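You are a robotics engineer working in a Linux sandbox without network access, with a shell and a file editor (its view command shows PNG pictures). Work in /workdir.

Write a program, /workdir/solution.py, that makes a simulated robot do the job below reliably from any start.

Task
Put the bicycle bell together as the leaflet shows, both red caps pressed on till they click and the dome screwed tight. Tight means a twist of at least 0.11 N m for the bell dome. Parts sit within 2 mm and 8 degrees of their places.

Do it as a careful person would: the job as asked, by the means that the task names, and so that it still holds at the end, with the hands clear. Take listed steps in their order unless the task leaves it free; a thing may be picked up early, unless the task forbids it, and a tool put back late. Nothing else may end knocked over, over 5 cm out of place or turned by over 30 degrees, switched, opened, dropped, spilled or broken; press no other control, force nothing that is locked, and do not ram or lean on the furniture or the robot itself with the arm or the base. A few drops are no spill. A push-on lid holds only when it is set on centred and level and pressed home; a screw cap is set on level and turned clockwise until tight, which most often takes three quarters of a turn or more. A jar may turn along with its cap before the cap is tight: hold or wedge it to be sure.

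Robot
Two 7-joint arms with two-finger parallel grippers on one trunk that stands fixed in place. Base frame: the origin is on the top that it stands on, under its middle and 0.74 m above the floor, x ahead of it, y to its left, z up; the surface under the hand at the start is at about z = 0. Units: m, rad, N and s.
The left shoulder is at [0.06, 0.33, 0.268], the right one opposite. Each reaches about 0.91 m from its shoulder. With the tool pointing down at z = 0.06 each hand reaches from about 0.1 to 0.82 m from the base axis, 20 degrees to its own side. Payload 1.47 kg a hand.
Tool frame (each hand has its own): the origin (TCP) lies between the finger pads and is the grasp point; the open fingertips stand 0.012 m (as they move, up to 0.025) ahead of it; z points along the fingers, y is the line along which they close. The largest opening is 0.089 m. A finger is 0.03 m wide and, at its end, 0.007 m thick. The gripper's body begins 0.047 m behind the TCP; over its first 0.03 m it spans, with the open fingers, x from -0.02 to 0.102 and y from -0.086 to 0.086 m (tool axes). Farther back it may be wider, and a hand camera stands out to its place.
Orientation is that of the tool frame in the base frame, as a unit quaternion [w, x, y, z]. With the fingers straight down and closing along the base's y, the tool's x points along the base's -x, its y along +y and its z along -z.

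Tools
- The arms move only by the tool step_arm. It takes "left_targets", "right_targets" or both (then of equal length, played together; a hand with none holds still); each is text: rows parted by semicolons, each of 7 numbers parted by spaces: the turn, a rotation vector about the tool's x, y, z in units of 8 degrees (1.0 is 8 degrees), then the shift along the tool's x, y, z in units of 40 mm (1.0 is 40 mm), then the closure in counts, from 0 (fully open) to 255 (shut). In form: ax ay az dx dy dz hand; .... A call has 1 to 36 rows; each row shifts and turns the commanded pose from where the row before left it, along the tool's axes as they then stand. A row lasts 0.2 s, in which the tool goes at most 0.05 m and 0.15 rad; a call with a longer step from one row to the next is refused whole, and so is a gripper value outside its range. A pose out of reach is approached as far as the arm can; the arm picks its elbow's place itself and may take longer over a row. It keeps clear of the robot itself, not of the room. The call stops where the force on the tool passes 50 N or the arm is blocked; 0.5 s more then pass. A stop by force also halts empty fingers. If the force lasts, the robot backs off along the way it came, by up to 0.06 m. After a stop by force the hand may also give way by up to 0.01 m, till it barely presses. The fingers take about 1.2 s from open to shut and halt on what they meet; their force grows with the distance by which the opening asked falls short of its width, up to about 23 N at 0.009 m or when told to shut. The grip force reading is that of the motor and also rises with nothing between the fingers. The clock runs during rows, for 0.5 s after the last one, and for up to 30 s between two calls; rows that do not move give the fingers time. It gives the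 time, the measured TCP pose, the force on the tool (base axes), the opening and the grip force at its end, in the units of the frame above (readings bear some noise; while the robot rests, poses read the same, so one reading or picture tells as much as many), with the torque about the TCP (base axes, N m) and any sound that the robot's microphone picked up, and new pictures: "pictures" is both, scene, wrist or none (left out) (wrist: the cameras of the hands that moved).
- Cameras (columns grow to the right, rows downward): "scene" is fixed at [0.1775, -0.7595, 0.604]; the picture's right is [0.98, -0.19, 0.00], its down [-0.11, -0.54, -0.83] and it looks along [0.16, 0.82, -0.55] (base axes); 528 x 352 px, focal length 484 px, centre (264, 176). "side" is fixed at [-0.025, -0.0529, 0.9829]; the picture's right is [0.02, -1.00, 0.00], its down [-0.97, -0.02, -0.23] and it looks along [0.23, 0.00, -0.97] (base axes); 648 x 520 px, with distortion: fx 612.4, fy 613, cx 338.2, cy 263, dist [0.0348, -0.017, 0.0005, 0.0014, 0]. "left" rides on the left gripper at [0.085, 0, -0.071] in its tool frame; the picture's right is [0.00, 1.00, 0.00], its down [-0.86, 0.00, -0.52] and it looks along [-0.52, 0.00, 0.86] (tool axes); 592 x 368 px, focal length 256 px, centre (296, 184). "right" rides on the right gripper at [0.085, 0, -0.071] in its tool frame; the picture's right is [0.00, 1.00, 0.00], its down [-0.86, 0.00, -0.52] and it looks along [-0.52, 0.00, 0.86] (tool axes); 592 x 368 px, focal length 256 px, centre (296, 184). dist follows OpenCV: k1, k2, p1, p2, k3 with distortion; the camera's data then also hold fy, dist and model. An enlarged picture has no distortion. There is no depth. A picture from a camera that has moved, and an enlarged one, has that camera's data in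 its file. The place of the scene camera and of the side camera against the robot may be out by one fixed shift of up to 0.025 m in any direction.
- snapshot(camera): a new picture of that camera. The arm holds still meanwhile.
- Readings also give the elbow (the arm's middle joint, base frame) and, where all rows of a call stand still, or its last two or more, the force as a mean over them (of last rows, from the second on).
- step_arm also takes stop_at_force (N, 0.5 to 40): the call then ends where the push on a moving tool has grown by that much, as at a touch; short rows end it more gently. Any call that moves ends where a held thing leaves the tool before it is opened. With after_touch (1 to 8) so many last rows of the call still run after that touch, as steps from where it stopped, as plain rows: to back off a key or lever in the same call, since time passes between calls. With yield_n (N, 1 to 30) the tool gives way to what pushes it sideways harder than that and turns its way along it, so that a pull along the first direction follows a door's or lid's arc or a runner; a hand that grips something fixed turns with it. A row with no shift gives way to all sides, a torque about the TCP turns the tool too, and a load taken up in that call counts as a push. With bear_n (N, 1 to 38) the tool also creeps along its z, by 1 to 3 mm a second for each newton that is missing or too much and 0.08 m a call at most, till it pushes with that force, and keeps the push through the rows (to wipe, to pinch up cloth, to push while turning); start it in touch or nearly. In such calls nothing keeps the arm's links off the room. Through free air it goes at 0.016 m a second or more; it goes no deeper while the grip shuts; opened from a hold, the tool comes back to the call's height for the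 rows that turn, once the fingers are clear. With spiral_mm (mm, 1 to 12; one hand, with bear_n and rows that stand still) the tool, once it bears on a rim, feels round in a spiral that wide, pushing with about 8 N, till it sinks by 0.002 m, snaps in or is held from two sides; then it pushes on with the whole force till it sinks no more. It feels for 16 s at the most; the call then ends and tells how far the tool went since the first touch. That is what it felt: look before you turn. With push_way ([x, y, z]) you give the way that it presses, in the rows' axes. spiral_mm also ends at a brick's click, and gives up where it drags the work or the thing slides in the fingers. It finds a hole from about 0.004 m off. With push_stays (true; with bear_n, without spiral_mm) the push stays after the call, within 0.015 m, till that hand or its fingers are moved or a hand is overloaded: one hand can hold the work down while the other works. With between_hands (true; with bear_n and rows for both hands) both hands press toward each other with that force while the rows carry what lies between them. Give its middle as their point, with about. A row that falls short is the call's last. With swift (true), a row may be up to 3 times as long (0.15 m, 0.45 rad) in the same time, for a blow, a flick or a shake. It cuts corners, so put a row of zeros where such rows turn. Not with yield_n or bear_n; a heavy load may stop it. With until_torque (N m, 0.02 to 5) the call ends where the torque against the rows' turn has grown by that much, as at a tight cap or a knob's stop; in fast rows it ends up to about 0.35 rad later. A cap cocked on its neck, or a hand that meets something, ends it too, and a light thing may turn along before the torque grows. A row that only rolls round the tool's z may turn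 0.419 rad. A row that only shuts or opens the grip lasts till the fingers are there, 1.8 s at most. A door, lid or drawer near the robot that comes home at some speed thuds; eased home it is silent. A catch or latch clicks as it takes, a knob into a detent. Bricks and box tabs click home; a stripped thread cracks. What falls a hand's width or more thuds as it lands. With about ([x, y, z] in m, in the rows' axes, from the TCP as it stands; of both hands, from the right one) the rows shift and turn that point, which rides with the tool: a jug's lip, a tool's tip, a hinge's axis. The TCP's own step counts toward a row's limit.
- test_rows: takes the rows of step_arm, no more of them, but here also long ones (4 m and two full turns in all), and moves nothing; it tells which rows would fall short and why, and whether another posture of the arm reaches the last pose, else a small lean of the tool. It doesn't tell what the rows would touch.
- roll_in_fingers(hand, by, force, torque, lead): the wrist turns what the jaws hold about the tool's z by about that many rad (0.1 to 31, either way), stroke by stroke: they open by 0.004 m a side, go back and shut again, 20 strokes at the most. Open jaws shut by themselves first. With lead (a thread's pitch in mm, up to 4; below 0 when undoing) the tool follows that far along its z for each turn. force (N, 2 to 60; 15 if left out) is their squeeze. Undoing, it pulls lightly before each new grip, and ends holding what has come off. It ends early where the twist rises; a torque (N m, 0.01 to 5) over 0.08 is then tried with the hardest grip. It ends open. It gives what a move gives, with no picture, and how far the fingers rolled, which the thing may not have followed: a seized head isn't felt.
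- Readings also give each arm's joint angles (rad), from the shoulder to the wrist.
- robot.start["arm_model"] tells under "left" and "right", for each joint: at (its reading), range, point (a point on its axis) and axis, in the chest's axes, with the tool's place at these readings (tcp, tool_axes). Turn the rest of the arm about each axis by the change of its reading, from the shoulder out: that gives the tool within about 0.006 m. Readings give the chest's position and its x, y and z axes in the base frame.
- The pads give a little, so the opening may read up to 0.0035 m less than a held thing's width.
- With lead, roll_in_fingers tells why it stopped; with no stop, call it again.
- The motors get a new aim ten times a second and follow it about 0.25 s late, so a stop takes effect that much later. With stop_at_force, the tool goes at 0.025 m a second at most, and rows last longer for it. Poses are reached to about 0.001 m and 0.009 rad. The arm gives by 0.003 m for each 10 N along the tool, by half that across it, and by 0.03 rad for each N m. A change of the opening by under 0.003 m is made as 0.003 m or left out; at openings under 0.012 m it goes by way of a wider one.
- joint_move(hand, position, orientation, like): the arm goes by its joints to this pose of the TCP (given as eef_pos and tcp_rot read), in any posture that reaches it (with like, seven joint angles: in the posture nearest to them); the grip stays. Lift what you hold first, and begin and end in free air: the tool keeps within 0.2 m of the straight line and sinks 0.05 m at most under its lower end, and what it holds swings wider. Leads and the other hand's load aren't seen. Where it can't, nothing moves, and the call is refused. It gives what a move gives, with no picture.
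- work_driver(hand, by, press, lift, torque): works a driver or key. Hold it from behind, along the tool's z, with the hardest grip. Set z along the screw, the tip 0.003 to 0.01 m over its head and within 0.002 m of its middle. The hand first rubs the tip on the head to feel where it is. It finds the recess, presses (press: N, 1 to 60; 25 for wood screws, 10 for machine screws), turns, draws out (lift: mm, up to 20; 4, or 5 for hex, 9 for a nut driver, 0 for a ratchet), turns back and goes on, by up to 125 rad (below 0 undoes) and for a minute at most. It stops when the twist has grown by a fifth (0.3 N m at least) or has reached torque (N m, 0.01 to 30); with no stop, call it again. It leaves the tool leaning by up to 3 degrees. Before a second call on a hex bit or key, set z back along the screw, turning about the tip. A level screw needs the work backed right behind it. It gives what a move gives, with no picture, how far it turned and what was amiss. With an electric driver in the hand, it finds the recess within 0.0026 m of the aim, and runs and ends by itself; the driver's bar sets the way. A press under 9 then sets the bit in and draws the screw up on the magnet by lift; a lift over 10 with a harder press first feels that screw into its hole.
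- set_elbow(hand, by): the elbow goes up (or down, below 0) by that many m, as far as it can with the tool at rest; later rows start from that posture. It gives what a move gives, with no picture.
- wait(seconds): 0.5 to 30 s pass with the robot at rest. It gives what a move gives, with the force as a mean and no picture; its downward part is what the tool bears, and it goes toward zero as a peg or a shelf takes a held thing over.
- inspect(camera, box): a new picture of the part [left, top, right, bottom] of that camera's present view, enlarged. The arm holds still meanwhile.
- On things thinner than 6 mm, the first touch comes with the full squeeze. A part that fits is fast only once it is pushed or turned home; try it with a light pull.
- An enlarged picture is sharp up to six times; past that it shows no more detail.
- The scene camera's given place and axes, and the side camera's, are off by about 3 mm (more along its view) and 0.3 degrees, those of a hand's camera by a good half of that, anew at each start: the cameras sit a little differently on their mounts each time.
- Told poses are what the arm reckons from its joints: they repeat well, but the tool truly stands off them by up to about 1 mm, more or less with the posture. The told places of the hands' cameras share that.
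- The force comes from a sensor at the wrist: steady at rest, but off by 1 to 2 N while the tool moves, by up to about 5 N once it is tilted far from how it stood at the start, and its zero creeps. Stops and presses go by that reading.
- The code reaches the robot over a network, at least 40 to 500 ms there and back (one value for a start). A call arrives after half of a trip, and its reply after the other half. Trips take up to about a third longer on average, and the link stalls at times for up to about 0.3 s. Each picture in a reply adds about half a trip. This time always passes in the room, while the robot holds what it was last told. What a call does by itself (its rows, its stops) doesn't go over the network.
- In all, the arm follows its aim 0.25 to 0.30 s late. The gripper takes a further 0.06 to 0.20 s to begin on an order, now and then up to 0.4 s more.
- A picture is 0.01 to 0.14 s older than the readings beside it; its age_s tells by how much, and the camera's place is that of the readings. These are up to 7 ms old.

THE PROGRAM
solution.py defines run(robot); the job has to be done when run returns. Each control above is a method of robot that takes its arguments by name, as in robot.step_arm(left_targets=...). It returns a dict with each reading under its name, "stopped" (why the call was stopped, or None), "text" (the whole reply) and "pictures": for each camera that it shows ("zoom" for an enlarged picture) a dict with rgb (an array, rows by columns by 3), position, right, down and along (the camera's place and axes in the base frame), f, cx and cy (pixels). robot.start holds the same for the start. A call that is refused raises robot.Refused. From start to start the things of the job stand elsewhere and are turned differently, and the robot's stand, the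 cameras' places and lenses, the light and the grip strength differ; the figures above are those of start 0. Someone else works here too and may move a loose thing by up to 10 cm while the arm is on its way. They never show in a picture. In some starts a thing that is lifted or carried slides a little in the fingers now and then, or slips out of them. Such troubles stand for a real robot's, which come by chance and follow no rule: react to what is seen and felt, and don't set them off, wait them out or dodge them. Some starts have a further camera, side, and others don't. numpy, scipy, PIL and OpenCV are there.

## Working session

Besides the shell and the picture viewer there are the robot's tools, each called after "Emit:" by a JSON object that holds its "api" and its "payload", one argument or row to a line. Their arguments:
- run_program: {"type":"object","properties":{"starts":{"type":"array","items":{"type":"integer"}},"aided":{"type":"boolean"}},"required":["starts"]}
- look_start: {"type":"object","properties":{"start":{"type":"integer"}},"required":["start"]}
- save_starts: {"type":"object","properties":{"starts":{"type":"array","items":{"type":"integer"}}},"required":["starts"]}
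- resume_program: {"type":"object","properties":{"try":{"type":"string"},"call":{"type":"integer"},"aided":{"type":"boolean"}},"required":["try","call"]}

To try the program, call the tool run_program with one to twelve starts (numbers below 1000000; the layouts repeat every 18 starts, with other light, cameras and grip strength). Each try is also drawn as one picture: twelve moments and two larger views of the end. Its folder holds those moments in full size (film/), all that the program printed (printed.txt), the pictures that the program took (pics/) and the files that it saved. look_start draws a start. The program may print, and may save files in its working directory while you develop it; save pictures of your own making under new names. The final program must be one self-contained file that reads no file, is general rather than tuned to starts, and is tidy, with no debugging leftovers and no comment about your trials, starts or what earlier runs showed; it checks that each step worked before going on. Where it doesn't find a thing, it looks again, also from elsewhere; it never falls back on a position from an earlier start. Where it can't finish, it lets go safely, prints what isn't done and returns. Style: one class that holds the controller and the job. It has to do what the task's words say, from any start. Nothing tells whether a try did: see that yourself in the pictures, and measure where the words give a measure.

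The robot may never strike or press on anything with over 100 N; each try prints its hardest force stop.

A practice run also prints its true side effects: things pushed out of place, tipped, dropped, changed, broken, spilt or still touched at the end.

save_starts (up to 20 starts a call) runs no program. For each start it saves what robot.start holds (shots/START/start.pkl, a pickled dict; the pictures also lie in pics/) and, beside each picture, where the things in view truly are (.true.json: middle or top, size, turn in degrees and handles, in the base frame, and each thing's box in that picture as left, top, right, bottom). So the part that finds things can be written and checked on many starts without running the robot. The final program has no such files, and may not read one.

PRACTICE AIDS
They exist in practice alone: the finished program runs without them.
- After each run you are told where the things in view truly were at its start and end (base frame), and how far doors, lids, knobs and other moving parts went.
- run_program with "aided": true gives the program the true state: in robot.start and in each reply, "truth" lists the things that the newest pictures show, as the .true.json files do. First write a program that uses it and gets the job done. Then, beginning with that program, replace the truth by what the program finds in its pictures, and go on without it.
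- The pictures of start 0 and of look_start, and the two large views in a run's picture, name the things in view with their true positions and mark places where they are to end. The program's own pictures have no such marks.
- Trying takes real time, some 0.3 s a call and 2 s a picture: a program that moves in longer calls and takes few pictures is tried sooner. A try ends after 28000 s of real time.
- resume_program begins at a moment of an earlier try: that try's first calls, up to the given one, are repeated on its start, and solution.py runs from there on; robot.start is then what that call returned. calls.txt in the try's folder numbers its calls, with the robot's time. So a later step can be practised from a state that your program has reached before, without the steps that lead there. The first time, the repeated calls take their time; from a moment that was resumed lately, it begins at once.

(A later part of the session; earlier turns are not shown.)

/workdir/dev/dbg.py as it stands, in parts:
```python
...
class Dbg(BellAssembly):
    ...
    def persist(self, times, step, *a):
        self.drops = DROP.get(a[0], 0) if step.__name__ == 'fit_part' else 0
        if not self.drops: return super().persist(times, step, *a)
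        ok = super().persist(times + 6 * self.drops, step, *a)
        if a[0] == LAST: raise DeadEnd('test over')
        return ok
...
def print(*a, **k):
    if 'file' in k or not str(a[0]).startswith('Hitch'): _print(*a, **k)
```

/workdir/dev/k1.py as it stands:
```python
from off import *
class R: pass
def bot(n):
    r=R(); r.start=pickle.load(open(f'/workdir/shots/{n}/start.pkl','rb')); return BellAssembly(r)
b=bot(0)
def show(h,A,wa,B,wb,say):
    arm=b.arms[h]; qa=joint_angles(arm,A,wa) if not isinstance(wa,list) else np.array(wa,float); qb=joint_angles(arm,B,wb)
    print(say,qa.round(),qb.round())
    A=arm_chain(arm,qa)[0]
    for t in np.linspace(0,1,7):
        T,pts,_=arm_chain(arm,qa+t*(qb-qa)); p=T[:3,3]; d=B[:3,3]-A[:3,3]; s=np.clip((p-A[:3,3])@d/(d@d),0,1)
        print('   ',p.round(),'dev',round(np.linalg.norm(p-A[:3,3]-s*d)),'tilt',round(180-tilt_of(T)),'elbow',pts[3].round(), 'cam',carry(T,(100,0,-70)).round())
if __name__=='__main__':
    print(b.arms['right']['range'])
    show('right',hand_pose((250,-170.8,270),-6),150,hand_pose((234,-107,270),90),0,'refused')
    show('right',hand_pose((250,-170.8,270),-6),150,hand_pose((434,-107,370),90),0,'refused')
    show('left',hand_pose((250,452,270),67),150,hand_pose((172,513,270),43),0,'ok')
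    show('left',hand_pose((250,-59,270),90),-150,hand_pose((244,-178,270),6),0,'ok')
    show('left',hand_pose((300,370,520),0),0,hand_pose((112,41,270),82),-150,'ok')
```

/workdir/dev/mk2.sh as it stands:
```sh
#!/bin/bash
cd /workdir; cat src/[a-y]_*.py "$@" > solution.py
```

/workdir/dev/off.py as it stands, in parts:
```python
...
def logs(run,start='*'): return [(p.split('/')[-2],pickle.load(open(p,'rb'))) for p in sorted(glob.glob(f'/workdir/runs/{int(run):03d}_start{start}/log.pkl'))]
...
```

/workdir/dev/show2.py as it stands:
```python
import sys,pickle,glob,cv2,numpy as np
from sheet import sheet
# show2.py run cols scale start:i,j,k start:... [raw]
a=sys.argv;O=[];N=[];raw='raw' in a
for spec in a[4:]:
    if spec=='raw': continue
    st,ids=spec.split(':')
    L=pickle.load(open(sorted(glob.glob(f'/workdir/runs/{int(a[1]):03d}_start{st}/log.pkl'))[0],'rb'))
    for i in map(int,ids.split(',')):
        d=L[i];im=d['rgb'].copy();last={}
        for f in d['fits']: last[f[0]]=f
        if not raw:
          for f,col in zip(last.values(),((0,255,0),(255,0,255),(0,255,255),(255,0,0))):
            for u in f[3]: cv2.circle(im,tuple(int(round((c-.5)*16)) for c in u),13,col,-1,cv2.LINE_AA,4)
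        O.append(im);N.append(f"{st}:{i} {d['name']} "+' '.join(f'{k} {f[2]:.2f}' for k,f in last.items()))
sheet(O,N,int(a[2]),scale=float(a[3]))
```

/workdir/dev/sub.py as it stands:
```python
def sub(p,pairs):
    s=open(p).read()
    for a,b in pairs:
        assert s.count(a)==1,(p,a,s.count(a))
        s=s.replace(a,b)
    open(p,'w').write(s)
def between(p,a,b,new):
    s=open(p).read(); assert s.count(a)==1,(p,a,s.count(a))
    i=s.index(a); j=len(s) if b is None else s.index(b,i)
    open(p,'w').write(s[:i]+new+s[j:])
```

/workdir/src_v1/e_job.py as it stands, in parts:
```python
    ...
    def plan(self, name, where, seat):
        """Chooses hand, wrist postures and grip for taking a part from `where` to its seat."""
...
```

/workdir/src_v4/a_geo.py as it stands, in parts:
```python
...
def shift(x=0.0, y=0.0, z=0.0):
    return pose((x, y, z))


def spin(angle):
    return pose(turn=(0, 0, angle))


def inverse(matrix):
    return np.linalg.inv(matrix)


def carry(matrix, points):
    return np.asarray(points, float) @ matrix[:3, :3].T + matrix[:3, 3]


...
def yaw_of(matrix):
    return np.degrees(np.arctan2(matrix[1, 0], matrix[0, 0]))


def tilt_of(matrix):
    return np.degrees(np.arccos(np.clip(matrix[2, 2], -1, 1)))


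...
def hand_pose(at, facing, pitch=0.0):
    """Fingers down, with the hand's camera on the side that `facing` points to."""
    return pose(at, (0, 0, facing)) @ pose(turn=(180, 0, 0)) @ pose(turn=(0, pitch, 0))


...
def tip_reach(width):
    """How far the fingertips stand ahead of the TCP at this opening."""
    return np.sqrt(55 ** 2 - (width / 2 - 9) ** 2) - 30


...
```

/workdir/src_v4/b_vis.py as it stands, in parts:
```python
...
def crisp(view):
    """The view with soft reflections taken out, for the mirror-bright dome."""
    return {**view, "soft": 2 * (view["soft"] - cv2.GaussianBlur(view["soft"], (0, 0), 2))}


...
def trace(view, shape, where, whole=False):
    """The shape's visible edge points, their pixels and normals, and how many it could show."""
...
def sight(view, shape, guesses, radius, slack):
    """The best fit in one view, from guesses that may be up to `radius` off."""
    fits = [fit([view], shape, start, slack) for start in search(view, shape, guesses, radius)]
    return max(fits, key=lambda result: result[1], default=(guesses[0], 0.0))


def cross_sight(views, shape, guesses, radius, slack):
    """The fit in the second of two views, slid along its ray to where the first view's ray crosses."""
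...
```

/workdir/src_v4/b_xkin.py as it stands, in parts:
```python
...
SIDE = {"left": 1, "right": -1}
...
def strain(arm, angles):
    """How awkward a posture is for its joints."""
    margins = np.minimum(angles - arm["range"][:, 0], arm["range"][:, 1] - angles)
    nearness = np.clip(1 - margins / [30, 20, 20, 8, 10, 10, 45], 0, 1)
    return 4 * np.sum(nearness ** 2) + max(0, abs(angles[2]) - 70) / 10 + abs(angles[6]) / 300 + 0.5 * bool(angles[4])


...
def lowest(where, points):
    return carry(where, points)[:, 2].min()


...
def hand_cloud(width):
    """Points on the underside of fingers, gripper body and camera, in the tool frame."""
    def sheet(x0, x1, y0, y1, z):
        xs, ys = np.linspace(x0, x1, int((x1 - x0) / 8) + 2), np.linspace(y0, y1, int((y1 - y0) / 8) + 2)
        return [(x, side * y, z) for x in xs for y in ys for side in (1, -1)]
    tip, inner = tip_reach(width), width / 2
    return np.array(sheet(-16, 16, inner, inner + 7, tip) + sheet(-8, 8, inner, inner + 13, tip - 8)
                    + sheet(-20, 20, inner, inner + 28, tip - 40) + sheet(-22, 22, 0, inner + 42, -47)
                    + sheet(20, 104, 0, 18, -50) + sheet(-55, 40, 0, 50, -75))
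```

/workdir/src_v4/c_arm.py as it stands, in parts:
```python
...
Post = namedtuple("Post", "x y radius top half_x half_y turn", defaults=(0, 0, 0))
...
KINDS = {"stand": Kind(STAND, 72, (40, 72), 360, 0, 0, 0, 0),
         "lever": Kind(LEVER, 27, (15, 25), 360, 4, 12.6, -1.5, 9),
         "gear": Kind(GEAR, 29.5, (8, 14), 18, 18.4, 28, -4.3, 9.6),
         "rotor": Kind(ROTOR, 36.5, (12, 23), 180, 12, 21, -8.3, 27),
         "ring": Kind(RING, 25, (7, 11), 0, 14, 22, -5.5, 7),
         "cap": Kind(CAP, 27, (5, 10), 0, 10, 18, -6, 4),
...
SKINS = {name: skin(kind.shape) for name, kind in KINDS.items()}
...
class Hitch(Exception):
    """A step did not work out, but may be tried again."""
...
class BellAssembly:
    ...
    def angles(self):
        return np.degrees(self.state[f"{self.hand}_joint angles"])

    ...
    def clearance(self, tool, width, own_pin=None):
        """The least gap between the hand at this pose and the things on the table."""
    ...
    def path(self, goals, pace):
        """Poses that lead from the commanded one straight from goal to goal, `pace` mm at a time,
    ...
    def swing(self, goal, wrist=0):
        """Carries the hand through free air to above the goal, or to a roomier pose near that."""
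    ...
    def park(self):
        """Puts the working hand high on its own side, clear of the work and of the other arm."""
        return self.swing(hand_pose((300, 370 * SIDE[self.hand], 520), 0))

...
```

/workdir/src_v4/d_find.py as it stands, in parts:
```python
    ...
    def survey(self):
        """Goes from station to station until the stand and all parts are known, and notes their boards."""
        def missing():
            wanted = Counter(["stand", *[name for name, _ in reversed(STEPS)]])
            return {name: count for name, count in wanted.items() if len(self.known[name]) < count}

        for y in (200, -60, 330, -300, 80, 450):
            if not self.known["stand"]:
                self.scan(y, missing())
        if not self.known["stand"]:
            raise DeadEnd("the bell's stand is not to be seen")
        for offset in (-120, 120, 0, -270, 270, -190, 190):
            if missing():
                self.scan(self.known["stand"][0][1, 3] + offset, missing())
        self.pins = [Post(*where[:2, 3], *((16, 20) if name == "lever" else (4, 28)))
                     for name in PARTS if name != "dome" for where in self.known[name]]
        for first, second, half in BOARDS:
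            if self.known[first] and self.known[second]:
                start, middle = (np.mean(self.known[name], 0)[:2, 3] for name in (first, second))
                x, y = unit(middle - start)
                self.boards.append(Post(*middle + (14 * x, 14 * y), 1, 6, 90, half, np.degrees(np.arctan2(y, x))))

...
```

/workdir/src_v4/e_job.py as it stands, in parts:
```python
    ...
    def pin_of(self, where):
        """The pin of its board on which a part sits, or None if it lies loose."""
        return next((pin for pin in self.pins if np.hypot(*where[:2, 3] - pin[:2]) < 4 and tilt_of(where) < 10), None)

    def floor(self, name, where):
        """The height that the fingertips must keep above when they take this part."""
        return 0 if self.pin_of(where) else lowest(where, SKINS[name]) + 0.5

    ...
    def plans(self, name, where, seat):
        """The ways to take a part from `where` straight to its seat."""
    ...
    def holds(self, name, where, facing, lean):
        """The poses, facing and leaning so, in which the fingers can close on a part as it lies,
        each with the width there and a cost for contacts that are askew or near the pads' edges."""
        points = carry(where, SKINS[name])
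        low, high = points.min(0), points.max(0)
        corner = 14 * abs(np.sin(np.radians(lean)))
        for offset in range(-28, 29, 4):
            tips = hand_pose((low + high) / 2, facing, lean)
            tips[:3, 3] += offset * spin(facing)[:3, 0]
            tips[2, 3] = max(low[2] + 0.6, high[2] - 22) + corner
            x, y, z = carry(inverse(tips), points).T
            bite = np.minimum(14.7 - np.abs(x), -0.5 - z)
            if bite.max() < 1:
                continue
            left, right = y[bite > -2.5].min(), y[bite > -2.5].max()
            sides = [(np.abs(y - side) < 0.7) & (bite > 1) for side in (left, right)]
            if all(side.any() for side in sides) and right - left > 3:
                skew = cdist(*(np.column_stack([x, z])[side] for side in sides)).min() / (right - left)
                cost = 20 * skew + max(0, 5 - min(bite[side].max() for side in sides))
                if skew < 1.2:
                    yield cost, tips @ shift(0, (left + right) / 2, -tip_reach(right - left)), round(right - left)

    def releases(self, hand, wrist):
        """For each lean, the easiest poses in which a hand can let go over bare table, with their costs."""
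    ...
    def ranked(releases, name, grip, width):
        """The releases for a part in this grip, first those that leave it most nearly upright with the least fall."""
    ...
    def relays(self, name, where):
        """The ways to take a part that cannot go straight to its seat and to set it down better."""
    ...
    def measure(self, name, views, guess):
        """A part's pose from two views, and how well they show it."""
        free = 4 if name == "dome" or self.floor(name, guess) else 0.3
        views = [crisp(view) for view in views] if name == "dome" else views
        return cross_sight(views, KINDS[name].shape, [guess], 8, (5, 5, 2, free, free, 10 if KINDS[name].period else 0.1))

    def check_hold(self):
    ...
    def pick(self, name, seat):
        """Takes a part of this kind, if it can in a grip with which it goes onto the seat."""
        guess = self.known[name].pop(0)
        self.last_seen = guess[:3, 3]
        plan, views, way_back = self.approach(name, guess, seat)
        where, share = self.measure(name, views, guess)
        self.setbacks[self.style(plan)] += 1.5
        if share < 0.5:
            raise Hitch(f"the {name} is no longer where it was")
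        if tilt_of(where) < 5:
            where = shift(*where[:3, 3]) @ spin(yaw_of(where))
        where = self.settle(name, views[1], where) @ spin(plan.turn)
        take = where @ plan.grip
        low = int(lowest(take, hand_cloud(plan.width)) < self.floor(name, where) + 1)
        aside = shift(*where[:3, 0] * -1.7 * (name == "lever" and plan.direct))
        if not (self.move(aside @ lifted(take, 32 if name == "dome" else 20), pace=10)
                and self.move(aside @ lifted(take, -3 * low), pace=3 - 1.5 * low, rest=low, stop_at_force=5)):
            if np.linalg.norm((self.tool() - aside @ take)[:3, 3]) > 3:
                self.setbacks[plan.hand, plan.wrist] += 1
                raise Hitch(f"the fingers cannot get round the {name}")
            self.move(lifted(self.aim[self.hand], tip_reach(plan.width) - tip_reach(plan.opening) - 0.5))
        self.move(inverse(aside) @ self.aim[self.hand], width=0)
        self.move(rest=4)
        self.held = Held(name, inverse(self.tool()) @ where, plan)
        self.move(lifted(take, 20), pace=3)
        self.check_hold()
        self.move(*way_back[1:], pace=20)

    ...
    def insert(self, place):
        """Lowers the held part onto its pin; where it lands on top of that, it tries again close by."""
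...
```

```bash
cd /workdir; cat > dev/tr.sh <<'E'
#!/bin/bash
# tr.sh RUN START PATTERN NTH COUNT
f=/workdir/runs/$1_start$2/trace.txt
n=$(grep -n -- "$3" $f | sed -n "$4p" | cut -d: -f1); tail -n +$n $f | grep -v -E "^   sight" | sed -E 's/ *hardest press of base, trunk or arm so far: [0-9]+ N//; s/stops so far: [0-9]+(, the hardest at [0-9]+ N)?//; s/ +/ /g; s/\[ /[/g; s/Tz \S+ //' | grep -v -E "${6:-zzzz}" | cut -c1-200 | head -$5
E
chmod +x dev/tr.sh; dev/tr.sh 032 404 "DROPPED gear" 1 400 "swing|\[300\. -?370|190\. \]|140\. \]|320\. \]|SEATED|plans 0" | head -75
```

```text
DROPPED gear [222. 96. 85.]
HITCH test drop
1813 move l [340. 286. 320.] -0 err [-0.1 -0.9 0.3] F [0.6 -0. -0.2] w 0.0 
 EXAMINE gear [184. 37. 20.] v209-210 [175.74 30.52 1.17] yaw -87 tilt 177 low 0.7
== pick gear
 relays 2153 32.1s [(50.5, 'l', 150, 21, 'lean', 30), (50.8, 'l', 150, 21, 'lean', 30)]
 refused left [330. 250. 290.] 180 [107. -34. -61. 119. 150. -81. 56.] 4 own
 no reach left 150 [171. 32. 30.] 168
 no reach left 150 [171. 32. 30.] 168
 no reach left 150 [171. 32. 30.] 168
 no reach left 150 [175. 31. 30.] 168
 no reach left 150 [175. 31. 30.] 168
 no reach left 150 [175. 31. 30.] 168
 refused left [330. 250. 290.] 0 [16. -39. -0. 141. 0. 79. 16.] 4 own
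1870 move l [156. 16.2 145. ] -144 err [0.8 0.2 -0.3] F [-0.9 -0.6 -0.4] w 30.0 
1872 move l [172.2 28. 65.9] -144 err [0.6 -0.1 -0.1] F [-0.8 -0.6 -0.1] w 30.0 
 cross_sight gear v[211, 212] at [171.98 30.69 -0.85] yaw -87.5 tilt 179.8 q 0.64 d [-0.42 3.69 2.11 1.57 -1.79 0.22]
1873 move l [166.1 25.8 49.3] -145 err [0.3 0.1 -0.3] F [-1. -0.7 -0.1] w 30.0 
1877 move l [166. 26. 26.3] -145 err [-1.3 -0.4 -2.5] F [-0.9 -0.3 -0.7] w 30.0 [-24 -25 113 146 -5 42 -53] FAIL stopped in row 16 (left hand): touch
1878 move l [166. 25.9 28.9] -145 err [0.1 -0.3 -0.3] F [-1. -0.3 -0.6] w 30.0 
1879 move l [166. 25.9 28.9] -145 err [0.2 -0.9 -2.3] F [-2.5 -0.3 -5.2] w 0.0 
1881 move l [166. 25.9 28.9] -145 err [0.2 -0.9 -2.3] F [-2.4 -0.2 -5.1] w 0.0 
HITCH the gear has slipped out of the fingers
 EXAMINE gear [188. 35. 20.] v214-215 [180.4 33.05 1.18] yaw -175 tilt 177 low 0.7
== pick gear
 relays 1824 32.4s [(50.3, 'l', 150, 21, 'lean', 30), (51.1, 'l', 150, 21, 'lean', 30)]
1934 move r [244.7 24.3 145. ] 60 err [-0. -0.2 -0.2] F [-0.2 0.9 0.3] w 30.4 
1936 move r [182.8 37. 65.9] 60 err [-0.1 0. 0. ] F [-0.4 0.8 0.5] w 30.4 
 cross_sight gear v[216, 217] at [177.09 34.06 -0.73] yaw -174.7 tilt 180.0 q 0.59 d [3.12 1.35 2.02 -1.11 -2.45 0.08]
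1937 move r [178.9 39.2 49.6] 59 err [0. -0.3 -0.6] F [-0.4 0.6 0.5] w 30.4 
1941 move r [179.3 38.9 26.6] 59 err [-1.1 -0.3 -2.4] F [-0.8 0.5 0.1] w 30.0 [62 25 8 119 1 64 11] FAIL stopped in row 17 (right hand): touch
1942 move r [179.3 39. 29.1] 59 err [0.1 -0.3 -0.2] F [-0.5 0.5 0.1] w 30.4 
1943 move r [179.3 39. 29.1] 59 err [0.4 -0.4 -3.5] F [-2. 0.4 -5.1] w 0.0 
1945 move r [179.3 39. 29.1] 59 err [0.4 -0.4 -3.5] F [-2. 0.3 -5. ] w 0.0 
HITCH the gear has slipped out of the fingers
1963 move l [340. 229. 320.] -0 err [-1. -0.4 -0.3] F [0.7 0.1 -0.1] w 0.0 
 EXAMINE gear [186. 32. 20.] v219-220 [177.99 28.78 1.28] yaw 5 tilt 177 low 0.7
== pick gear
 relays 2172 31.7s [(49.2, 'l', 150, 21, 'lean', 30), (50.0, 'l', 150, 21, 'lean', 30)]
 refused left [330. 250. 290.] 180 [107. -34. -61. 119. 150. -81. 56.] 4 own
 no reach left 150 [174. 30. 30.] 168
 no reach left 150 [174. 30. 30.] 168
 no reach left 150 [174. 30. 30.] 168
 refused left [330. 250. 290.] 0 [16. -39. -0. 141. 0. 79. 16.] 4 own
2019 move l [141.7 -24.7 145. ] 168 err [0.6 0.3 -0.2] F [-1. 0.1 0.1] w 30.0 
2021 move l [173.7 29.8 65.9] 168 err [-0.2 0.5 0.3] F [-0.8 0.1 -0.1] w 30.0 
 cross_sight gear v[221, 222] at [173.91 28.74 0.07] yaw 6.1 tilt 178.3 q 0.57 d [-4. -0.38 1.39 0.37 3.21 -0.77]
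2023 move l [166.8 29.2 49.4] 168 err [0.1 -0. 0.4] F [-0.9 0.2 0.4] w 30.0 
2027 move l [166.9 29.7 26.4] 168 err [-4.9 0.3 -8.1] F [-0.9 -0.1 -0. ] w 30.0 [5 -32 91 167 -8 11 -87] FAIL 
HITCH the fingers cannot get round the gear
 EXAMINE gear [186. 32. 20.] v224-225 [177.73 28.57 1.27] yaw -175 tilt 177 low 0.7
== pick gear
 relays 2169 32.6s [(49.0, 'l', 150, 21, 'lean', 30), (49.8, 'l', 150, 21, 'lean', 30)]
2079 move r [242. 19.9 145. ] 60 err [0.4 -0. -0. ] F [-0.6 0.5 0.4] w 30.0 
2082 move r [180.1 32.5 65.9] 60 err [-0.1 -0. 0.4] F [-0.3 0.6 0.2] w 30.0 
 cross_sight gear v[226, 227] at [174.66 30.21 -0.24] yaw -174.7 tilt 180.0 q 0.60 d [2.83 1.96 1.59 -1.66 -2.67 -0.01]
2083 move r [176.1 34.5 49.6] 59 err [-0.1 -0.2 0.1] F [-0.2 0.7 0. ] w 30.0 
2087 move r [176.5 34.3 26.6] 59 err [-1.2 -0.3 -2.7] F [-1.3 0.8 -0.4] w 30.0 [60 24 11 121 -1 63 12] FAIL stopped in row 17 (right hand): touch
2087 move r [176.5 34.3 29.3] 59 err [0.2 -0.4 -0.3] F [-0.9 0.8 -0.1] w 30.0 
2089 move r [176.5 34.3 29.3] 59 err [0.7 -0.5 -4. ] F [-2.3 0.6 -6.2] w 0.0 
2090 move r [176.5 34.3 29.3] 59 err [0.7 -0.5 -4. ] F [-2.4 0.5 -6.3] w 0.0 
HITCH the gear has slipped out of the fingers
 EXAMINE gear [184. 28. 20.] v229-230 [175.42 24.63 1.31] yaw 81 tilt 177 low 0.7
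== pick gear
 relays 2353 33.4s [(48.9, 'l', 150, 21, 'lean', 30), (49.5, 'l', 150, 21, 'lean', 30)]
 refused left [330. 250. 290.] 180 [107. -34. -61. 119. 150. -81. 56.] 4 own
 no reach left 150 [171. 26. 30.] 168
 no reach left 150 [171. 26. 30.] 168
 no reach left 150 [171. 26. 30.] 168
 no reach left 150 [175. 25. 30.] 168
 no reach left 150 [175. 25. 30.] 168
 no reach left 150 [175. 25. 30.] 168
 refused left [330. 250. 290.] 0 [16. -39. -0. 141. 0. 79. 16.] 4 own
2172 move l [117.2 -0.2 145. ] 132 err [0.1 -0.5 -0.2] F [-1.1 0.4 -0.3] w 30.0 
2175 move l [175.2 25.1 65.9] 132 err [0.3 -0.6 -0.3] F [-0.7 0.5 -0.1] w 30.0 
```

```bash
cd /workdir; dev/tr.sh 032 404 "EXAMINE gear.*v269" 1 26; echo ......; dev/tr.sh 032 402 "EXAMINE lever.*v66" 1 200 "swing|\[300\. -?370|190\. \]|140\. \]|320\. \]|SEATED|plans 0" | head -40
```

```text
 EXAMINE gear [328. 422. 20.] v269-270 [325.04 424.51 1.19] yaw -166 tilt 177 low 0.7
== pick gear
 plans 0 0.1s []
 relays 810 32.2s [(46.3, 'l', 150, 21, 'lean', 30), (46.5, 'l', 150, 21, 'lean', 30)]
2594 swing l [300. 370. 520.] -0 err [0. 0.2 -0.1] F [0.2 0.1 0.1] w 0.0 [-9 -31 0 95 0 116 -9] 
2598 swing r [275.7 382.6 190. ] -72 err [0.1 -1.2 0.8] F [-0.2 0.6 -1.9] w 0.0 [52 45 26 73 2 42 138] 
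2600 move r [275.7 382.6 145. ] -72 err [-0.6 0.3 -0.3] F [0. 0.3 -1.9] w 30.0 
2602 move r [326.6 420.2 65.9] -72 err [0. 0.1 0. ] F [0.1 0.9 -1.9] w 30.0 
 cross_sight gear v[271, 272] at [322.28 424.69 -0.63] yaw -166.8 tilt 179.8 q 0.68 d [2.56 0.78 1.94 1.69 -2.28 0.57]
2604 move r [322.3 419. 49.6] -71 err [-0.5 0.1 -0.7] F [0.3 0.1 -1.8] w 30.0 
2608 move r [323.1 419.3 26.6] -71 err [-1.7 -0.6 -2.3] F [-0.3 1.1 -6.1] w 30.4 
2609 move r [323.2 419.2 26.6] -71 err [-3.1 -2.2 -4.2] F [-2.4 -0.2 -6.9] w 0.0 
2611 move r [323.2 419.2 26.6] -71 err [-3.1 -2.2 -4.2] F [-2.5 -0.4 -6.9] w 0.0 
HITCH the gear has slipped out of the fingers
2614 move r [323.2 419.7 140. ] -71 err [0.4 -0.4 0.2] F [-0. 0. -2.2] w 0.0 
2615 move r [323.2 419.7 190. ] -71 err [1.3 0.3 0.4] F [0.3 0.2 -1.7] w 0.0 
 refused right [300. -370. 520.] 0 [-9. -31. 0. 95. 0. 116. -9.] 1 own
 refused right [300. -370. 580.] 0 [-9. -22. 0. 75. 0. 127. -9.] 1 own
 refused right [350. -370. 550.] 0 [-8. -19. 0. 80. 0. 119. -8.] 1 own
 refused right [400. -370. 570.] 0 [-7. -6. 0. 63. 0. 123. -7.] 1 own
 refused right [350. -370. 620.] 0 [-8. -2. -0. 45. 0. 137. -8.] 1 own
2616 move r [323.2 419.7 250. ] -71 err [2. 1.9 -0.5] F [0.3 -0. -1.9] w 0.0 
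 refused right [300. -370. 520.] 0 [-9. -31. 0. 95. 0. 116. -9.] 1 own
 refused right [300. -370. 580.] 0 [-9. -22. 0. 75. 0. 127. -9.] 1 own
 refused right [350. -370. 550.] 0 [-8. -19. 0. 80. 0. 119. -8.] 1 own
 refused right [400. -370. 570.] 0 [-7. -6. 0. 63. 0. 123. -7.] 1 own
......
 EXAMINE lever [52. 34. 20.] v66-67 [42.92 37.73 19.78] yaw -174 tilt 91 low -0.4
== pick lever
 relays 6 13.9s [(53.1, 'l', 150, 4, 'lean', 30), (57.1, 'l', -150, 4, 'lean', 30)]
 refused left [330. 250. 290.] 180 [107. -34. -61. 119. 150. -81. 56.] 4 own
459 move l [133.8 104.1 145. ] -108 err [0.1 0.4 -0.1] F [0.1 0.1 -0.4] w 12.9 
462 move l [55.1 56.1 81.1] -108 err [-0.3 -0.4 -0.2] F [-0.4 0.2 -0.5] w 12.9 
 cross_sight lever v[68, 69] at [41.81 40.99 18.67] yaw 105.1 tilt 91.4 q 0.40 d [-1.11 3.29 1.05 0.62 -0.91 5.89]
HITCH the lever is no longer where it was
 refused left [330. 250. 290.] 0 [17. -39. 0. 141. 0. 79. 17.] 4 own
 EXAMINE lever [228. -224. 20.] v71-71 none
 EXAMINE lever [166. -89. 20.] v72-74 none
 EXAMINE lever [277. -180. 20.] v75-75 none
 EXAMINE lever [226. -294. 20.] v76-78 [235.72 -299.72 20.37] yaw -156 tilt 67 low -0.4
== pick lever
 relays 2420 41.3s [(21.9, 'r', 0, 16, 'lean', 15), (21.9, 'r', 0, 16, 'lean', 15)]
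598 move r [309.4 -236.7 145. ] 180 err [0.1 0.3 -0.6] F [0.1 0. -0.3] w 24.8 
601 move r [239.4 -296.7 83.9] 180 err [0.2 -0. -0. ] F [-0. 0.1 -0.2] w 24.8 
 cross_sight lever v[79, 80] at [230.65 -307.5 19.01] yaw -162.6 tilt 64.8 q 0.18 d [4.46 7.14 4.17 1.99 -2.98 -1.89]
HITCH the lever is no longer where it was
 EXAMINE lever [277. -189. 20.] v82-82 none
 EXAMINE lever [232. -373. 20.] v83-84 none
674 move l [340. -9.6 319.9] 0 err [-0.1 -0.1 -0.3] F [0.1 -0.1 -0.5] w 0.0 
 EXAMINE lever [228. 32. 97.] v85-87 none
694 move l [340. 90.4 319.9] 0 err [-0.1 -0.2 0. ] F [0.2 -0.3 -0.5] w 0.0 
 EXAMINE lever [229. -298. 20.] v88-90 none
718 move l [340. -9.6 319.9] 0 err [-0.4 -0.7 0.8] F [-0.1 -0.1 0.1] w 0.0 
 EXAMINE lever [296. -343. 20.] v91-93 none
 EXAMINE lever [234. -372. 20.] v95-95 none
 EXAMINE lever [277. -189. 20.] v96-96 none
 EXAMINE lever [230. -297. 20.] v97-98 none
798 move l [340. -9.6 319.9] 0 err [-0.6 -0.7 0.2] F [0.4 0. -0.2] w 0.0 
 EXAMINE lever [296. -345. 20.] v99-101 none
 EXAMINE lever [289. -351. 20.] v103-104 none
 EXAMINE lever [226. -366. 20.] v105-106 none
 EXAMINE lever [288. -250. 20.] v107-107 none
 EXAMINE lever [222. -255. 20.] v108-109 none
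910 move l [300. -199.5 319.8] 0 err [-0.4 -0.4 -0.7] F [-0.2 0.1 -0.4] w 0.0 
 EXAMINE lever [286. -351. 20.] v111-112 none
932 move l [300. -99.5 319.7] 0 err [-0.6 -0. 0.4] F [-0.1 -0.5 -0.1] w 0.0 
935 move l [300. -299.5 319.9] 0 err [-0.3 0.1 -1.4] F [0.1 -0.1 -0.2] w 0.0 
```

```bash
cd /workdir/dev; python3 show2.py 32 3 0.75 405:74,82,83 404:211,212,217; cat r4.py; cat r1.py; cat off.py
```

```text
from r1 import *
import time
for s,i,name in ((402,124,'rotor'),(400,38,'lever'),(405,78,'gear'),(404,120,'gear'),(403,63,'lever')):
    b,L=rebuild(31,s); T=L[i]['fits'][-1][1]; b.known[name]=[]; b.known['lever']=[]
    if s==402: b.paper=b.paper+(29,0)
    T=b.settle(name,mk(L[i]),T); t=time.time(); r=sorted(b.relays(name,T),key=lambda p:p.cost); print(s,name,len(r),'%.0fs'%(time.time()-t))
    for p in r[:2]:
        c,g=b.ranked(b.releases(p.hand,p.wrist),name,p.grip,p.width)[0]; e=g@inverse(p.grip)
        print('   ',round(p.cost,1),p.hand,p.wrist,p.width,'lean',round(180-tilt_of(T@p.grip)),round(180-tilt_of(g)),'at',g[:3,3].round(),round(yaw_of(g)),'tilt',round(tilt_of(T)),round(tilt_of(e)),'fall',round(lowest(e,SKINS[name])),joint_angles(b.arms[p.hand],g,p.wrist).round())
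from k1 import *
def rebuild(run,start,upto=20):
    L=logs(run,start)[0][1]; b=bot(start%18)
    for i,d in enumerate(L[:upto]):
        if d['name']=='run': b.table+=table_ends(mk(d))
        if d['name']=='overview':
            v=mk(d); b.table_colour=np.median(np.float32(v['rgb'][60:230]).reshape(-1,3),0)+4
            b.bare=np.vstack([b.bare,bare_table(v,b.table_colour)]); b.paper=np.vstack([b.paper,paper_edge(v,colours(v,b.table_colour)['paper'])])
        for n,T,q,*_ in d['fits']:
            if d['name']=='close_look' and q>.62 and n in KINDS: b.known[n].append(T)
    return b,L
if __name__=='__main__':
    b,L=rebuild(31,402); print(b.table); p=b.paper; print(p[np.abs(p[:,1]+50)<70].round().tolist())
    T=L[124]['fits'][-1][1]; b.known['rotor']=[]; b.known['lever']=[]; b.known['gear']=[]
    for facing,lean in [(180,0),(168,0),(168,-30),(168,30),(84,0),(264,0)]:
        print(facing,lean,[(round(h,1),w,round(b.clearance(t,w+9))) for h,t,w in b.holds('rotor',T,facing,lean)])
    print(len(b.relays('rotor',T)))
    for s in (400,401,404,405):
        b,L=rebuild(31,s); p=b.paper; print(s,b.table,[(int(y),int(p[np.abs(p[:,1]-y)<25,0].min())) for y in range(-400,500,50) if (np.abs(p[:,1]-y)<25).any()])
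import sys,pickle,glob,importlib,numpy as np,cv2
src=''.join(open(f).read() for f in sorted(glob.glob('/workdir/src/[a-y]_*.py')))
exec(compile(src,'src','exec'))
from sheet import sheet
np.set_printoptions(precision=2,suppress=True,linewidth=170)
def mk(d):
    d=dict(d);d['soft']=cv2.GaussianBlur(np.sqrt(np.float32(d['rgb'])+4),(0,0),1)
    d.setdefault('screens',[(fingers(d['w'],.3),d['tool']@FINGER_AXES)]);return d
def logs(run,start='*'): return [(p.split('/')[-2],pickle.load(open(p,'rb'))) for p in sorted(glob.glob(f'/workdir/runs/{int(run):03d}_start{start}/log.pkl'))]
def tr(n): return pickle.load(open(f'/workdir/runs/{n}/truth.pkl','rb'))
def draw(v,shape,T,im=None,col=(0,255,0)):
    im=v['rgb'].copy() if im is None else im
    for u in trace(v,shape,T)[1]: cv2.circle(im,tuple(int(round((c-.5)*16)) for c in u),12,col,-1,cv2.LINE_AA,4)
    return im
def vec(T): return np.r_[T[:3,3],turn_of(T)]
```

View /workdir/v/a.png

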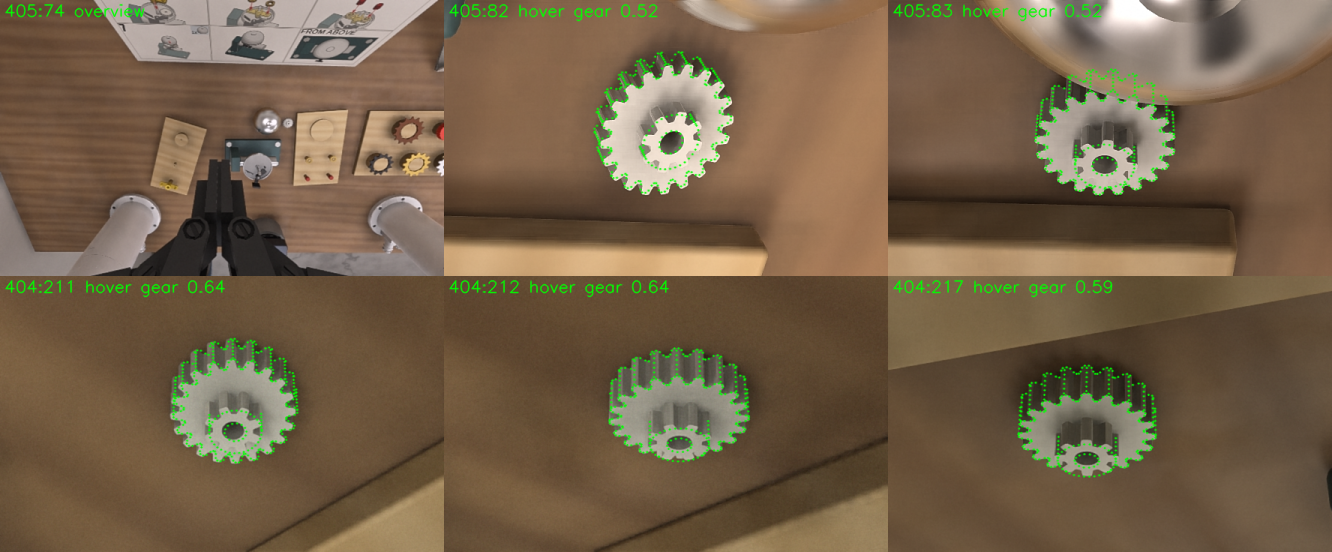

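```bash
cd /workdir/dev; cat k1.py | head -20; cat > st.py <<'E'
from k1 import *
def states(run,start):
    L=logs(run,start)[0][1]; return L,[i for i,d in enumerate(L) if 'state' in d]
def restore(run,start,i,L=None):
    L=L or logs(run,start)[0][1]; s=L[i]['state']; b=bot(start%18)
    for k,v in s.items():
        if k in ('pins','boards'): v=[Post(*p) for p in v]
        if k!='args': setattr(b,k,v)
    return b,s['args']
def show(b,name,T,r,n=3):
    for p in sorted(r,key=lambda p:p.cost)[:n]:
        t=T@spin(p.turn)@p.grip; s=f'   {p.cost:.1f} {p.hand} {p.wrist} w{p.width} take {t[:3,3].round(1)} f{yaw_of(t):.0f} lean {np.degrees(np.arcsin(t[2,0])):.0f} gap {b.clearance(t,p.opening):.1f} part@tips {(carry(inverse(t),T[:3,3])-(0,0,tip_reach(p.width))).round(1)}'
        if not p.direct:
            c,g=b.ranked(b.releases(p.hand,p.wrist),name,p.grip,p.width)[0]; e=g@inverse(p.grip)
            s+=f' | rel {g[:3,3].round()} f{yaw_of(g):.0f} lean {180-tilt_of(g):.0f} tilt {tilt_of(T):.0f}->{tilt_of(e):.0f} fall {lowest(e,SKINS[name]):.0f}'
        print(s)
E
cat > r5.py <<'E'
from st import *
L,ii=states(32,405); print(ii)
b,(name,T,seat)=restore(32,405,81,L); print(name,T[:3,3],[np.round(p,1) for p in b.boards])
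show(b,name,T,b.relays(name,T))
E
python3 r5.py
```

```text
from off import *
class R: pass
def bot(n):
    r=R(); r.start=pickle.load(open(f'/workdir/shots/{n}/start.pkl','rb')); return BellAssembly(r)
b=bot(0)
def show(h,A,wa,B,wb,say):
    arm=b.arms[h]; qa=joint_angles(arm,A,wa) if not isinstance(wa,list) else np.array(wa,float); qb=joint_angles(arm,B,wb)
    print(say,qa.round(),qb.round())
    A=arm_chain(arm,qa)[0]
    for t in np.linspace(0,1,7):
        T,pts,_=arm_chain(arm,qa+t*(qb-qa)); p=T[:3,3]; d=B[:3,3]-A[:3,3]; s=np.clip((p-A[:3,3])@d/(d@d),0,1)
        print('   ',p.round(),'dev',round(np.linalg.norm(p-A[:3,3]-s*d)),'tilt',round(180-tilt_of(T)),'elbow',pts[3].round(), 'cam',carry(T,(100,0,-70)).round())
if __name__=='__main__':
    print(b.arms['right']['range'])
    show('right',hand_pose((250,-170.8,270),-6),150,hand_pose((234,-107,270),90),0,'refused')
    show('right',hand_pose((250,-170.8,270),-6),150,hand_pose((434,-107,370),90),0,'refused')
    show('left',hand_pose((250,452,270),67),150,hand_pose((172,513,270),43),0,'ok')
    show('left',hand_pose((250,-59,270),90),-150,hand_pose((244,-178,270),6),0,'ok')
    show('left',hand_pose((300,370,520),0),0,hand_pose((112,41,270),82),-150,'ok')
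[19, 27, 32, 37, 42, 52, 58, 66, 76, 81, 86, 91]
gear [304.99 -35.25   0.76] [array([224.7, 205. ,   1. ,   6. ,  90. ,  45. , -18.8]), array([ 241.6, -109.2,    1. ,    6. ,   90. ,   52. ,    5.8])]
   65.1 right 0 w21 take [305.2 -36.6  28.5] f96 lean -15 gap 1.2 part@tips [ 8.5 -0.1  1.5] | rel [315. 442.  29.] f90 lean 55 tilt 177->113 fall 11
   65.3 right 0 w21 take [304.8 -32.7  28.5] f96 lean -15 gap 1.2 part@tips [ 4.7 -0.1  2.5] | rel [315. 442.  29.] f90 lean 55 tilt 177->113 fall 8
   67.0 right 0 w21 take [305.3 -32.7  28.5] f84 lean -15 gap 1.2 part@tips [ 4.7 -0.1  2.5] | rel [315. 442.  29.] f90 lean 55 tilt 177->113 fall 8
```

```bash
cd /workdir; cat dev/sub.py; python3 - <<'E'
import sys; sys.path.insert(0,'dev')
from sub import *
sub('src/e_job.py',[
("sides = [(np.abs(y - side) < 0.7) & (bite > 1) for side in (left, right)]","sides = [(np.abs(y - side) < 0.35) & (bite > 1.4) for side in (left, right)]"),
("if bite.max() < 1:","if bite.max() < 1.4:"),
("cost = 20 * skew + max(0, 5 - min(bite[side].max() for side in sides))","cost = 20 * skew + 14 / min(bite[side].max() for side in sides)"),
('''        free = 4 if name == "dome" or self.floor(name, guess) else 0.3
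        views = [crisp(view) for view in views] if name == "dome" else views
        return cross_sight(views, KINDS[name].shape, [guess], 8, (5, 5, 2, free, free, 10 if KINDS[name].period else 0.1))
''','''        kind, loose = KINDS[name], not self.pin_of(guess)
        slack = (5, 5, 2, *[4 if loose else 0.3] * 2, 10 if kind.period else 0.1)
        views = [crisp(view) for view in views] if name == "dome" else views
        where, share = cross_sight(views, kind.shape, [guess], 8, slack)
        return sight(views[1], kind.shape, [guess], 8, slack) if loose and share < 0.5 else (where, share)
'''),
("        if share < 0.5:\n            raise Hitch(f\"the {name} is no longer where it was\")","        if share < (0.5 if plan.direct else 0.42):\n            raise Hitch(f\"the {name} is no longer where it was\")"),
])
sub('src/b_xkin.py',[
("    return 4 * np.sum(nearness ** 2) + max(0, abs(angles[2]) - 70) / 10 + abs(angles[6]) / 300 + 0.5 * bool(angles[4])",
 "    stretch = max(0, angles[1] - 40) + max(0, abs(angles[2]) - 70)\n    return 4 * np.sum(nearness ** 2) + stretch / 10 + abs(angles[6]) / 300 + 0.5 * bool(angles[4])"),
("    return np.array(sheet(-16, 16, inner, inner + 7, tip) +","    return np.array(sheet(-16, 16, inner, inner + 7, tip) + sheet(-13, 13, inner, inner + 7, tip) +"),
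])
sub('src/c_arm.py',[
("        return self.swing(hand_pose((300, 370 * SIDE[self.hand], 520), 0))",
 "        home = hand_pose((300, 370 * SIDE[self.hand], 520), 0)\n        return self.swing(home) or (self.swing(hand_pose((300, 0, 400), 0)) and self.swing(home))"),
])
sub('src/d_find.py',[("1, 6, 90, half","1, 7, 90, half")])
E
cd dev; cat > r5.py <<'E'
from st import *
import time
for s,sel in ((405,(81,27,32,37)),(404,(210,260,235,82)),(402,(67,))):
  L,ii=states(32,s)
  for i in sel:
    i=min(ii,key=lambda k:abs(k-i)); b,(name,T,seat)=restore(32,s,i,L); b.boards=[p._replace(top=7) for p in b.boards]
    t=time.time(); r=b.plans(name,T,seat) or b.relays(name,T); print(s,i,name,T[:3,3],len(r),'%.0fs'%(time.time()-t))
    show(b,name,T,r,2)
E
python3 r5.py
```

```text
def sub(p,pairs):
    s=open(p).read()
    for a,b in pairs:
        assert s.count(a)==1,(p,a,s.count(a))
        s=s.replace(a,b)
    open(p,'w').write(s)
def between(p,a,b,new):
    s=open(p).read(); assert s.count(a)==1,(p,a,s.count(a))
    i=s.index(a); j=len(s) if b is None else s.index(b,i)
    open(p,'w').write(s[:i]+new+s[j:])
405 81 gear [304.99 -35.25   0.76] 8 31s
   73.9 right 0 w21 take [304.8 -32.7  28.5] f96 lean -15 gap 1.0 part@tips [ 4.7 -0.1  2.5] | rel [315. 442.  29.] f90 lean 55 tilt 177->113 fall 8
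   76.1 left 0 w21 take [304.8 -32.7  28.5] f96 lean -15 gap 1.0 part@tips [ 4.7 -0.1  2.5] | rel [301. 392.  29.] f-45 lean 55 tilt 177->113 fall 8
405 27 lever [231.6  106.68   5.27] 136 31s
   52.6 left 150 w16 take [223.  137.2  29.6] f96 lean -30 gap 4.0 part@tips [-14.9   5.4  11.7] | rel [329. 469.  50.] f135 lean 55 tilt 176->91 fall -0
   53.8 left 150 w16 take [219.3 132.1  28.7] f120 lean -15 gap 3.1 part@tips [-21.1  -2.1   4.9] | rel [329. 469.  52.] f135 lean 55 tilt 176->106 fall -0
405 32 lever [251.37 522.76   5.2 ] 290 12s
   39.6 left 150 w14 take [235.  513.4  29.6] f-168 lean -30 gap 94.6 part@tips [-3.4  5.7  5.1] | rel [315. 390.  45.] f90 lean 20 tilt 90->76 fall 0
   40.1 left 150 w13 take [223.2 511.1  29.6] f-168 lean -30 gap 87.8 part@tips [-13.8   5.6  11.1] | rel [315. 390.  54.] f90 lean 20 tilt 90->76 fall -0
405 37 lever [358.61 331.94  20.58] 1044 20s
   35.8 left 0 w12 take [360.2 341.1  42.6] f96 lean -0 gap 84.5 part@tips [-8.9 -2.6 -2.9] | rel [301. 413.  39.] f-45 lean 55 tilt 91->56 fall 0
   35.8 left 150 w20 take [357.2 326.5  46.3] f156 lean -30 gap 68.4 part@tips [13.7  5.6 -3.1] | rel [315. 383.  31.] f90 lean 40 tilt 91->25 fall 9
404 210 gear [175.74  30.52   1.17] 1567 29s
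   54.7 left 150 w21 take [175.3  30.7  29.9] f168 lean -30 gap 4.5 part@tips [14.  -0.1  0.2] | rel [315. 295.  29.] f90 lean 55 tilt 177->94 fall 16
   55.6 left 150 w21 take [175.4  30.8  29.9] f156 lean -30 gap 4.5 part@tips [14.  -0.1  0.2] | rel [315. 295.  29.] f90 lean 55 tilt 177->94 fall 16
404 260 gear [186.55 239.03   1.7 ] 938 35s
   51.0 left 150 w21 take [186.4 238.7  29.9] f-132 lean -30 gap 21.9 part@tips [13.9  0.1 -0.4] | rel [315. 295.  29.] f90 lean 55 tilt 174->90 fall 16
   51.1 left 150 w21 take [183.8 235.8  29.9] f-132 lean -30 gap 21.9 part@tips [10.4  0.1  1.6] | rel [315. 295.  29.] f90 lean 55 tilt 174->90 fall 12
404 235 gear [323.48 384.41  11.04] 63 4s
   3.9 left 0 w18.4 take [339.9 388.2  30.5] f18 lean -16 gap 191.1 part@tips [-10.6   0.   -1.6]
   4.5 left 0 w18.4 take [333.9 386.1  33.7] f17 lean -2 gap 163.2 part@tips [-9.9  0.  -2. ]
404 82 lever [48.69 56.8   3.05] 0 1s
402 67 lever [42.92 37.73 19.78] 0 1s
```

```bash
cd /workdir; python3 - <<'E'
import sys; sys.path.insert(0,'dev')
from sub import *
between('src/e_job.py',"            if bite.max() < 1.4:","    def releases",'''            if bite.max() < 1:
                continue
            left, right = y[bite > 1].min(), y[bite > 1].max()
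            bulge = max(left - y[bite > -2.5].min(), y[bite > -2.5].max() - right)
            if bulge < 0.8 and right - left > 3:
                sides = [(np.abs(y - side) < 0.5) & (bite > 1) for side in (left, right)]
                skew = cdist(*(np.column_stack([x, z])[side] for side in sides)).min() / (right - left)
                cost = 20 * skew + 10 * bulge + 14 / min(bite[side].max() for side in sides)
                if skew < 1.2:
                    yield cost, tips @ shift(0, (left + right) / 2, -tip_reach(right - left)), round(right - left)

''')
E
cd dev; python3 r5.py; cd ..; dev/tr.sh 032 405 "EXAMINE lever.*v31" 1 200 "swing|\[300\. -?370|190\. \]|140\. \]|320\. \]|SEATED|plans 0|refused|no reach" | head -24
```

```text
405 81 gear [304.99 -35.25   0.76] 19 35s
   69.8 right 0 w20 take [307.7 -27.1  29.4] f72 lean -30 gap 1.2 part@tips [ 6.8 -0.1  4.1] | rel [315. 442.  29.] f90 lean 55 tilt 177->98 fall 8
   71.4 left -150 w20 take [307.7 -27.1  29.4] f72 lean -30 gap 1.2 part@tips [ 6.8 -0.1  4.1] | rel [315. 523.  27.] f90 lean 65 tilt 177->88 fall 10
405 27 lever [231.6  106.68   5.27] 153 32s
   52.5 left 150 w16 take [223.  137.2  29.6] f96 lean -30 gap 4.0 part@tips [-14.9   5.4  11.7] | rel [329. 469.  50.] f135 lean 55 tilt 176->91 fall -0
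   54.1 left 150 w16 take [219.3 132.1  28.7] f120 lean -15 gap 3.1 part@tips [-21.1  -2.    4.9] | rel [329. 469.  52.] f135 lean 55 tilt 176->106 fall -0
405 32 lever [251.37 522.76   5.2 ] 643 17s
   36.2 left 150 w14 take [235.  513.5  29.6] f-168 lean -30 gap 94.6 part@tips [-3.4  5.7  5.1] | rel [315. 390.  45.] f90 lean 20 tilt 90->76 fall 0
   37.5 left 150 w13 take [231.1 512.7  29.6] f-168 lean -30 gap 92.3 part@tips [-6.8  5.6  7.1] | rel [315. 390.  48.] f90 lean 20 tilt 90->76 fall -0
405 37 lever [358.61 331.94  20.58] 1575 21s
   34.5 left 0 w12 take [360.2 341.1  42.6] f96 lean -0 gap 84.5 part@tips [-8.9 -2.6 -2.9] | rel [301. 413.  39.] f-45 lean 55 tilt 91->56 fall 0
   35.2 left 150 w20 take [357.7 326.1  46.3] f168 lean -30 gap 66.3 part@tips [13.1  5.9 -2.8] | rel [315. 383.  31.] f90 lean 40 tilt 91->32 fall 7
404 210 gear [175.74  30.52   1.17] 2196 29s
   55.0 left 150 w21 take [175.3  30.7  29.9] f168 lean -30 gap 4.5 part@tips [14.  -0.1  0.2] | rel [315. 295.  29.] f90 lean 55 tilt 177->94 fall 16
   55.5 left -150 w20 take [176.1  31.   29.9] f48 lean -30 gap 8.5 part@tips [13.9  0.   0.2] | rel [315. 376.  27.] f90 lean 65 tilt 177->88 fall 18
404 260 gear [186.55 239.03   1.7 ] 1362 42s
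   53.2 left 0 w21 take [187.  238.7  29.9] f-60 lean -30 gap 14.2 part@tips [13.6  0.3 -0.2] | rel [315. 376.  27.] f90 lean 65 tilt 174->86 fall 18
   53.6 left 0 w21 take [187.2 238.9  29.9] f-24 lean -30 gap 37.2 part@tips [13.5  0.2 -0.2] | rel [315. 376.  27.] f90 lean 65 tilt 174->89 fall 18
404 235 gear [323.48 384.41  11.04] 63 3s
   3.9 left 0 w18.4 take [339.9 388.2  30.5] f18 lean -16 gap 191.1 part@tips [-10.6   0.   -1.6]
   4.5 left 0 w18.4 take [333.9 386.1  33.7] f17 lean -2 gap 163.2 part@tips [-9.9  0.  -2. ]
404 82 lever [48.69 56.8   3.05] 9 19s
   73.2 left 150 w23 take [48.4 64.5 30.6] f48 lean -30 gap 4.7 part@tips [9.  5.4 1.7] | rel [315. 295.  29.] f90 lean 55 tilt 162->109 fall 0
   79.7 left -150 w23 take [48.4 64.5 30.6] f48 lean -30 gap 4.7 part@tips [9.  5.4 1.7] | rel [315. 376.  27.] f90 lean 65 tilt 162->99 fall 2
402 67 lever [42.92 37.73 19.78] 0 2s
 EXAMINE lever [253. 518. 20.] v31-32 [251.37 522.76 5.2 ] yaw 30 tilt 90 low 0.4
== pick lever
 relays 610 19.1s [(32.3, 'l', 0, 41, 'lean', 15), (33.6, 'l', 150, 14, 'lean', 30)]
233 move l [234.8 429.8 145. ] 120 err [-0.1 -0.1 0.2] F [-0.3 -0.1 -0.3] w 42.3 
236 move l [251.8 520.4 63.6] 120 err [-0.5 -0.5 0.1] F [-0.2 0.2 -0.1] w 49.9 
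 cross_sight lever v[33, 34] at [251.39 524.41 2.83] yaw 30.8 tilt 90.4 q 0.76 d [1.33 2.14 1.4 -0.78 -0.38 -1.76]
237 move l [250.1 522.5 47.5] 121 err [-0.2 -0.5 0.3] F [-0.2 0.1 -0.2] w 49.9 
241 move l [250.7 522.8 24.5] 121 err [0.7 0.6 -2.6] F [0.2 -0. -1.1] w 49.9 [-66 -12 26 171 -29 18 108] FAIL stopped in row 16 (left hand): touch
242 move l [250.6 522.7 27.8] 121 err [-0.1 0.5 0.6] F [0. 0.3 -0.8] w 49.9 
244 move l [250.6 522.8 27.8] 121 err [0.7 0. -0.6] F [-0.2 0.6 -1.9] w 39.1 
245 move l [250.6 522.8 27.8] 121 err [0.7 -0.1 -0.5] F [0.3 0.9 -1.9] w 39.1 
248 move l [250.1 522.5 47.5] 121 err [-0.1 -0.5 0.3] F [-0. 0.1 -0.2] w 39.1 
250 move l [234.8 429.8 145. ] 120 err [0.2 0. 0.5] F [-0. 0.1 -0.1] w 39.1 
== SETDOWN lever w 41
HITCH the lever has slipped out of the fingers
259 move l [332.7 414.2 232.8] -21 err [-0.1 0. -0.1] F [0.4 -0. 0.5] w 0.0 
 EXAMINE lever [361. 329. 20.] v36-37 [358.61 331.94 20.58] yaw 118 tilt 91 low 0.4
== pick lever
 relays 1630 25.4s [(23.5, 'r', 0, 12, 'lean', 0), (26.6, 'r', 0, 12, 'lean', 0)]
326 move l [379.2 274.5 145. ] 108 err [0.3 -0.5 0.3] F [0. 0.2 0. ] w 20.7 
329 move l [357.5 341.1 78.6] 108 err [0.1 0.2 0.3] F [-0.2 0.3 0. ] w 20.7 
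 cross_sight lever v[38, 39] at [358.65 332.42 19.46] yaw 140.8 tilt 90.5 q 0.80 d [-1.12 0.41 0.28 -0.4 0.22 -0.31]
330 move l [357.4 342.2 62.6] 108 err [0.4 0.1 0.2] F [0.1 0.6 -0.2] w 20.7 
333 move l [357.4 342.2 42.6] 108 err [0. -0.1 0.4] F [0.2 0.3 -0.1] w 20.7 
```

```bash
cd /workdir; sed -i "s/^DROP = .*/DROP = {'ring': 1, 'cap': 1, 'dome': 2}; LAST = 'dome'; NEAR = 0.5/; s/super().persist(times + 6 \* self.drops, step, \*a)/super().persist(4 + 6 * self.drops, step, *a)/" dev/dbg.py; dev/mk2.sh dev/dbg.py; nproc; uptime
```

```text
2
 06:27:13 up 10:08,  0 users,  load average: 0.85, 0.84, 0.66
```

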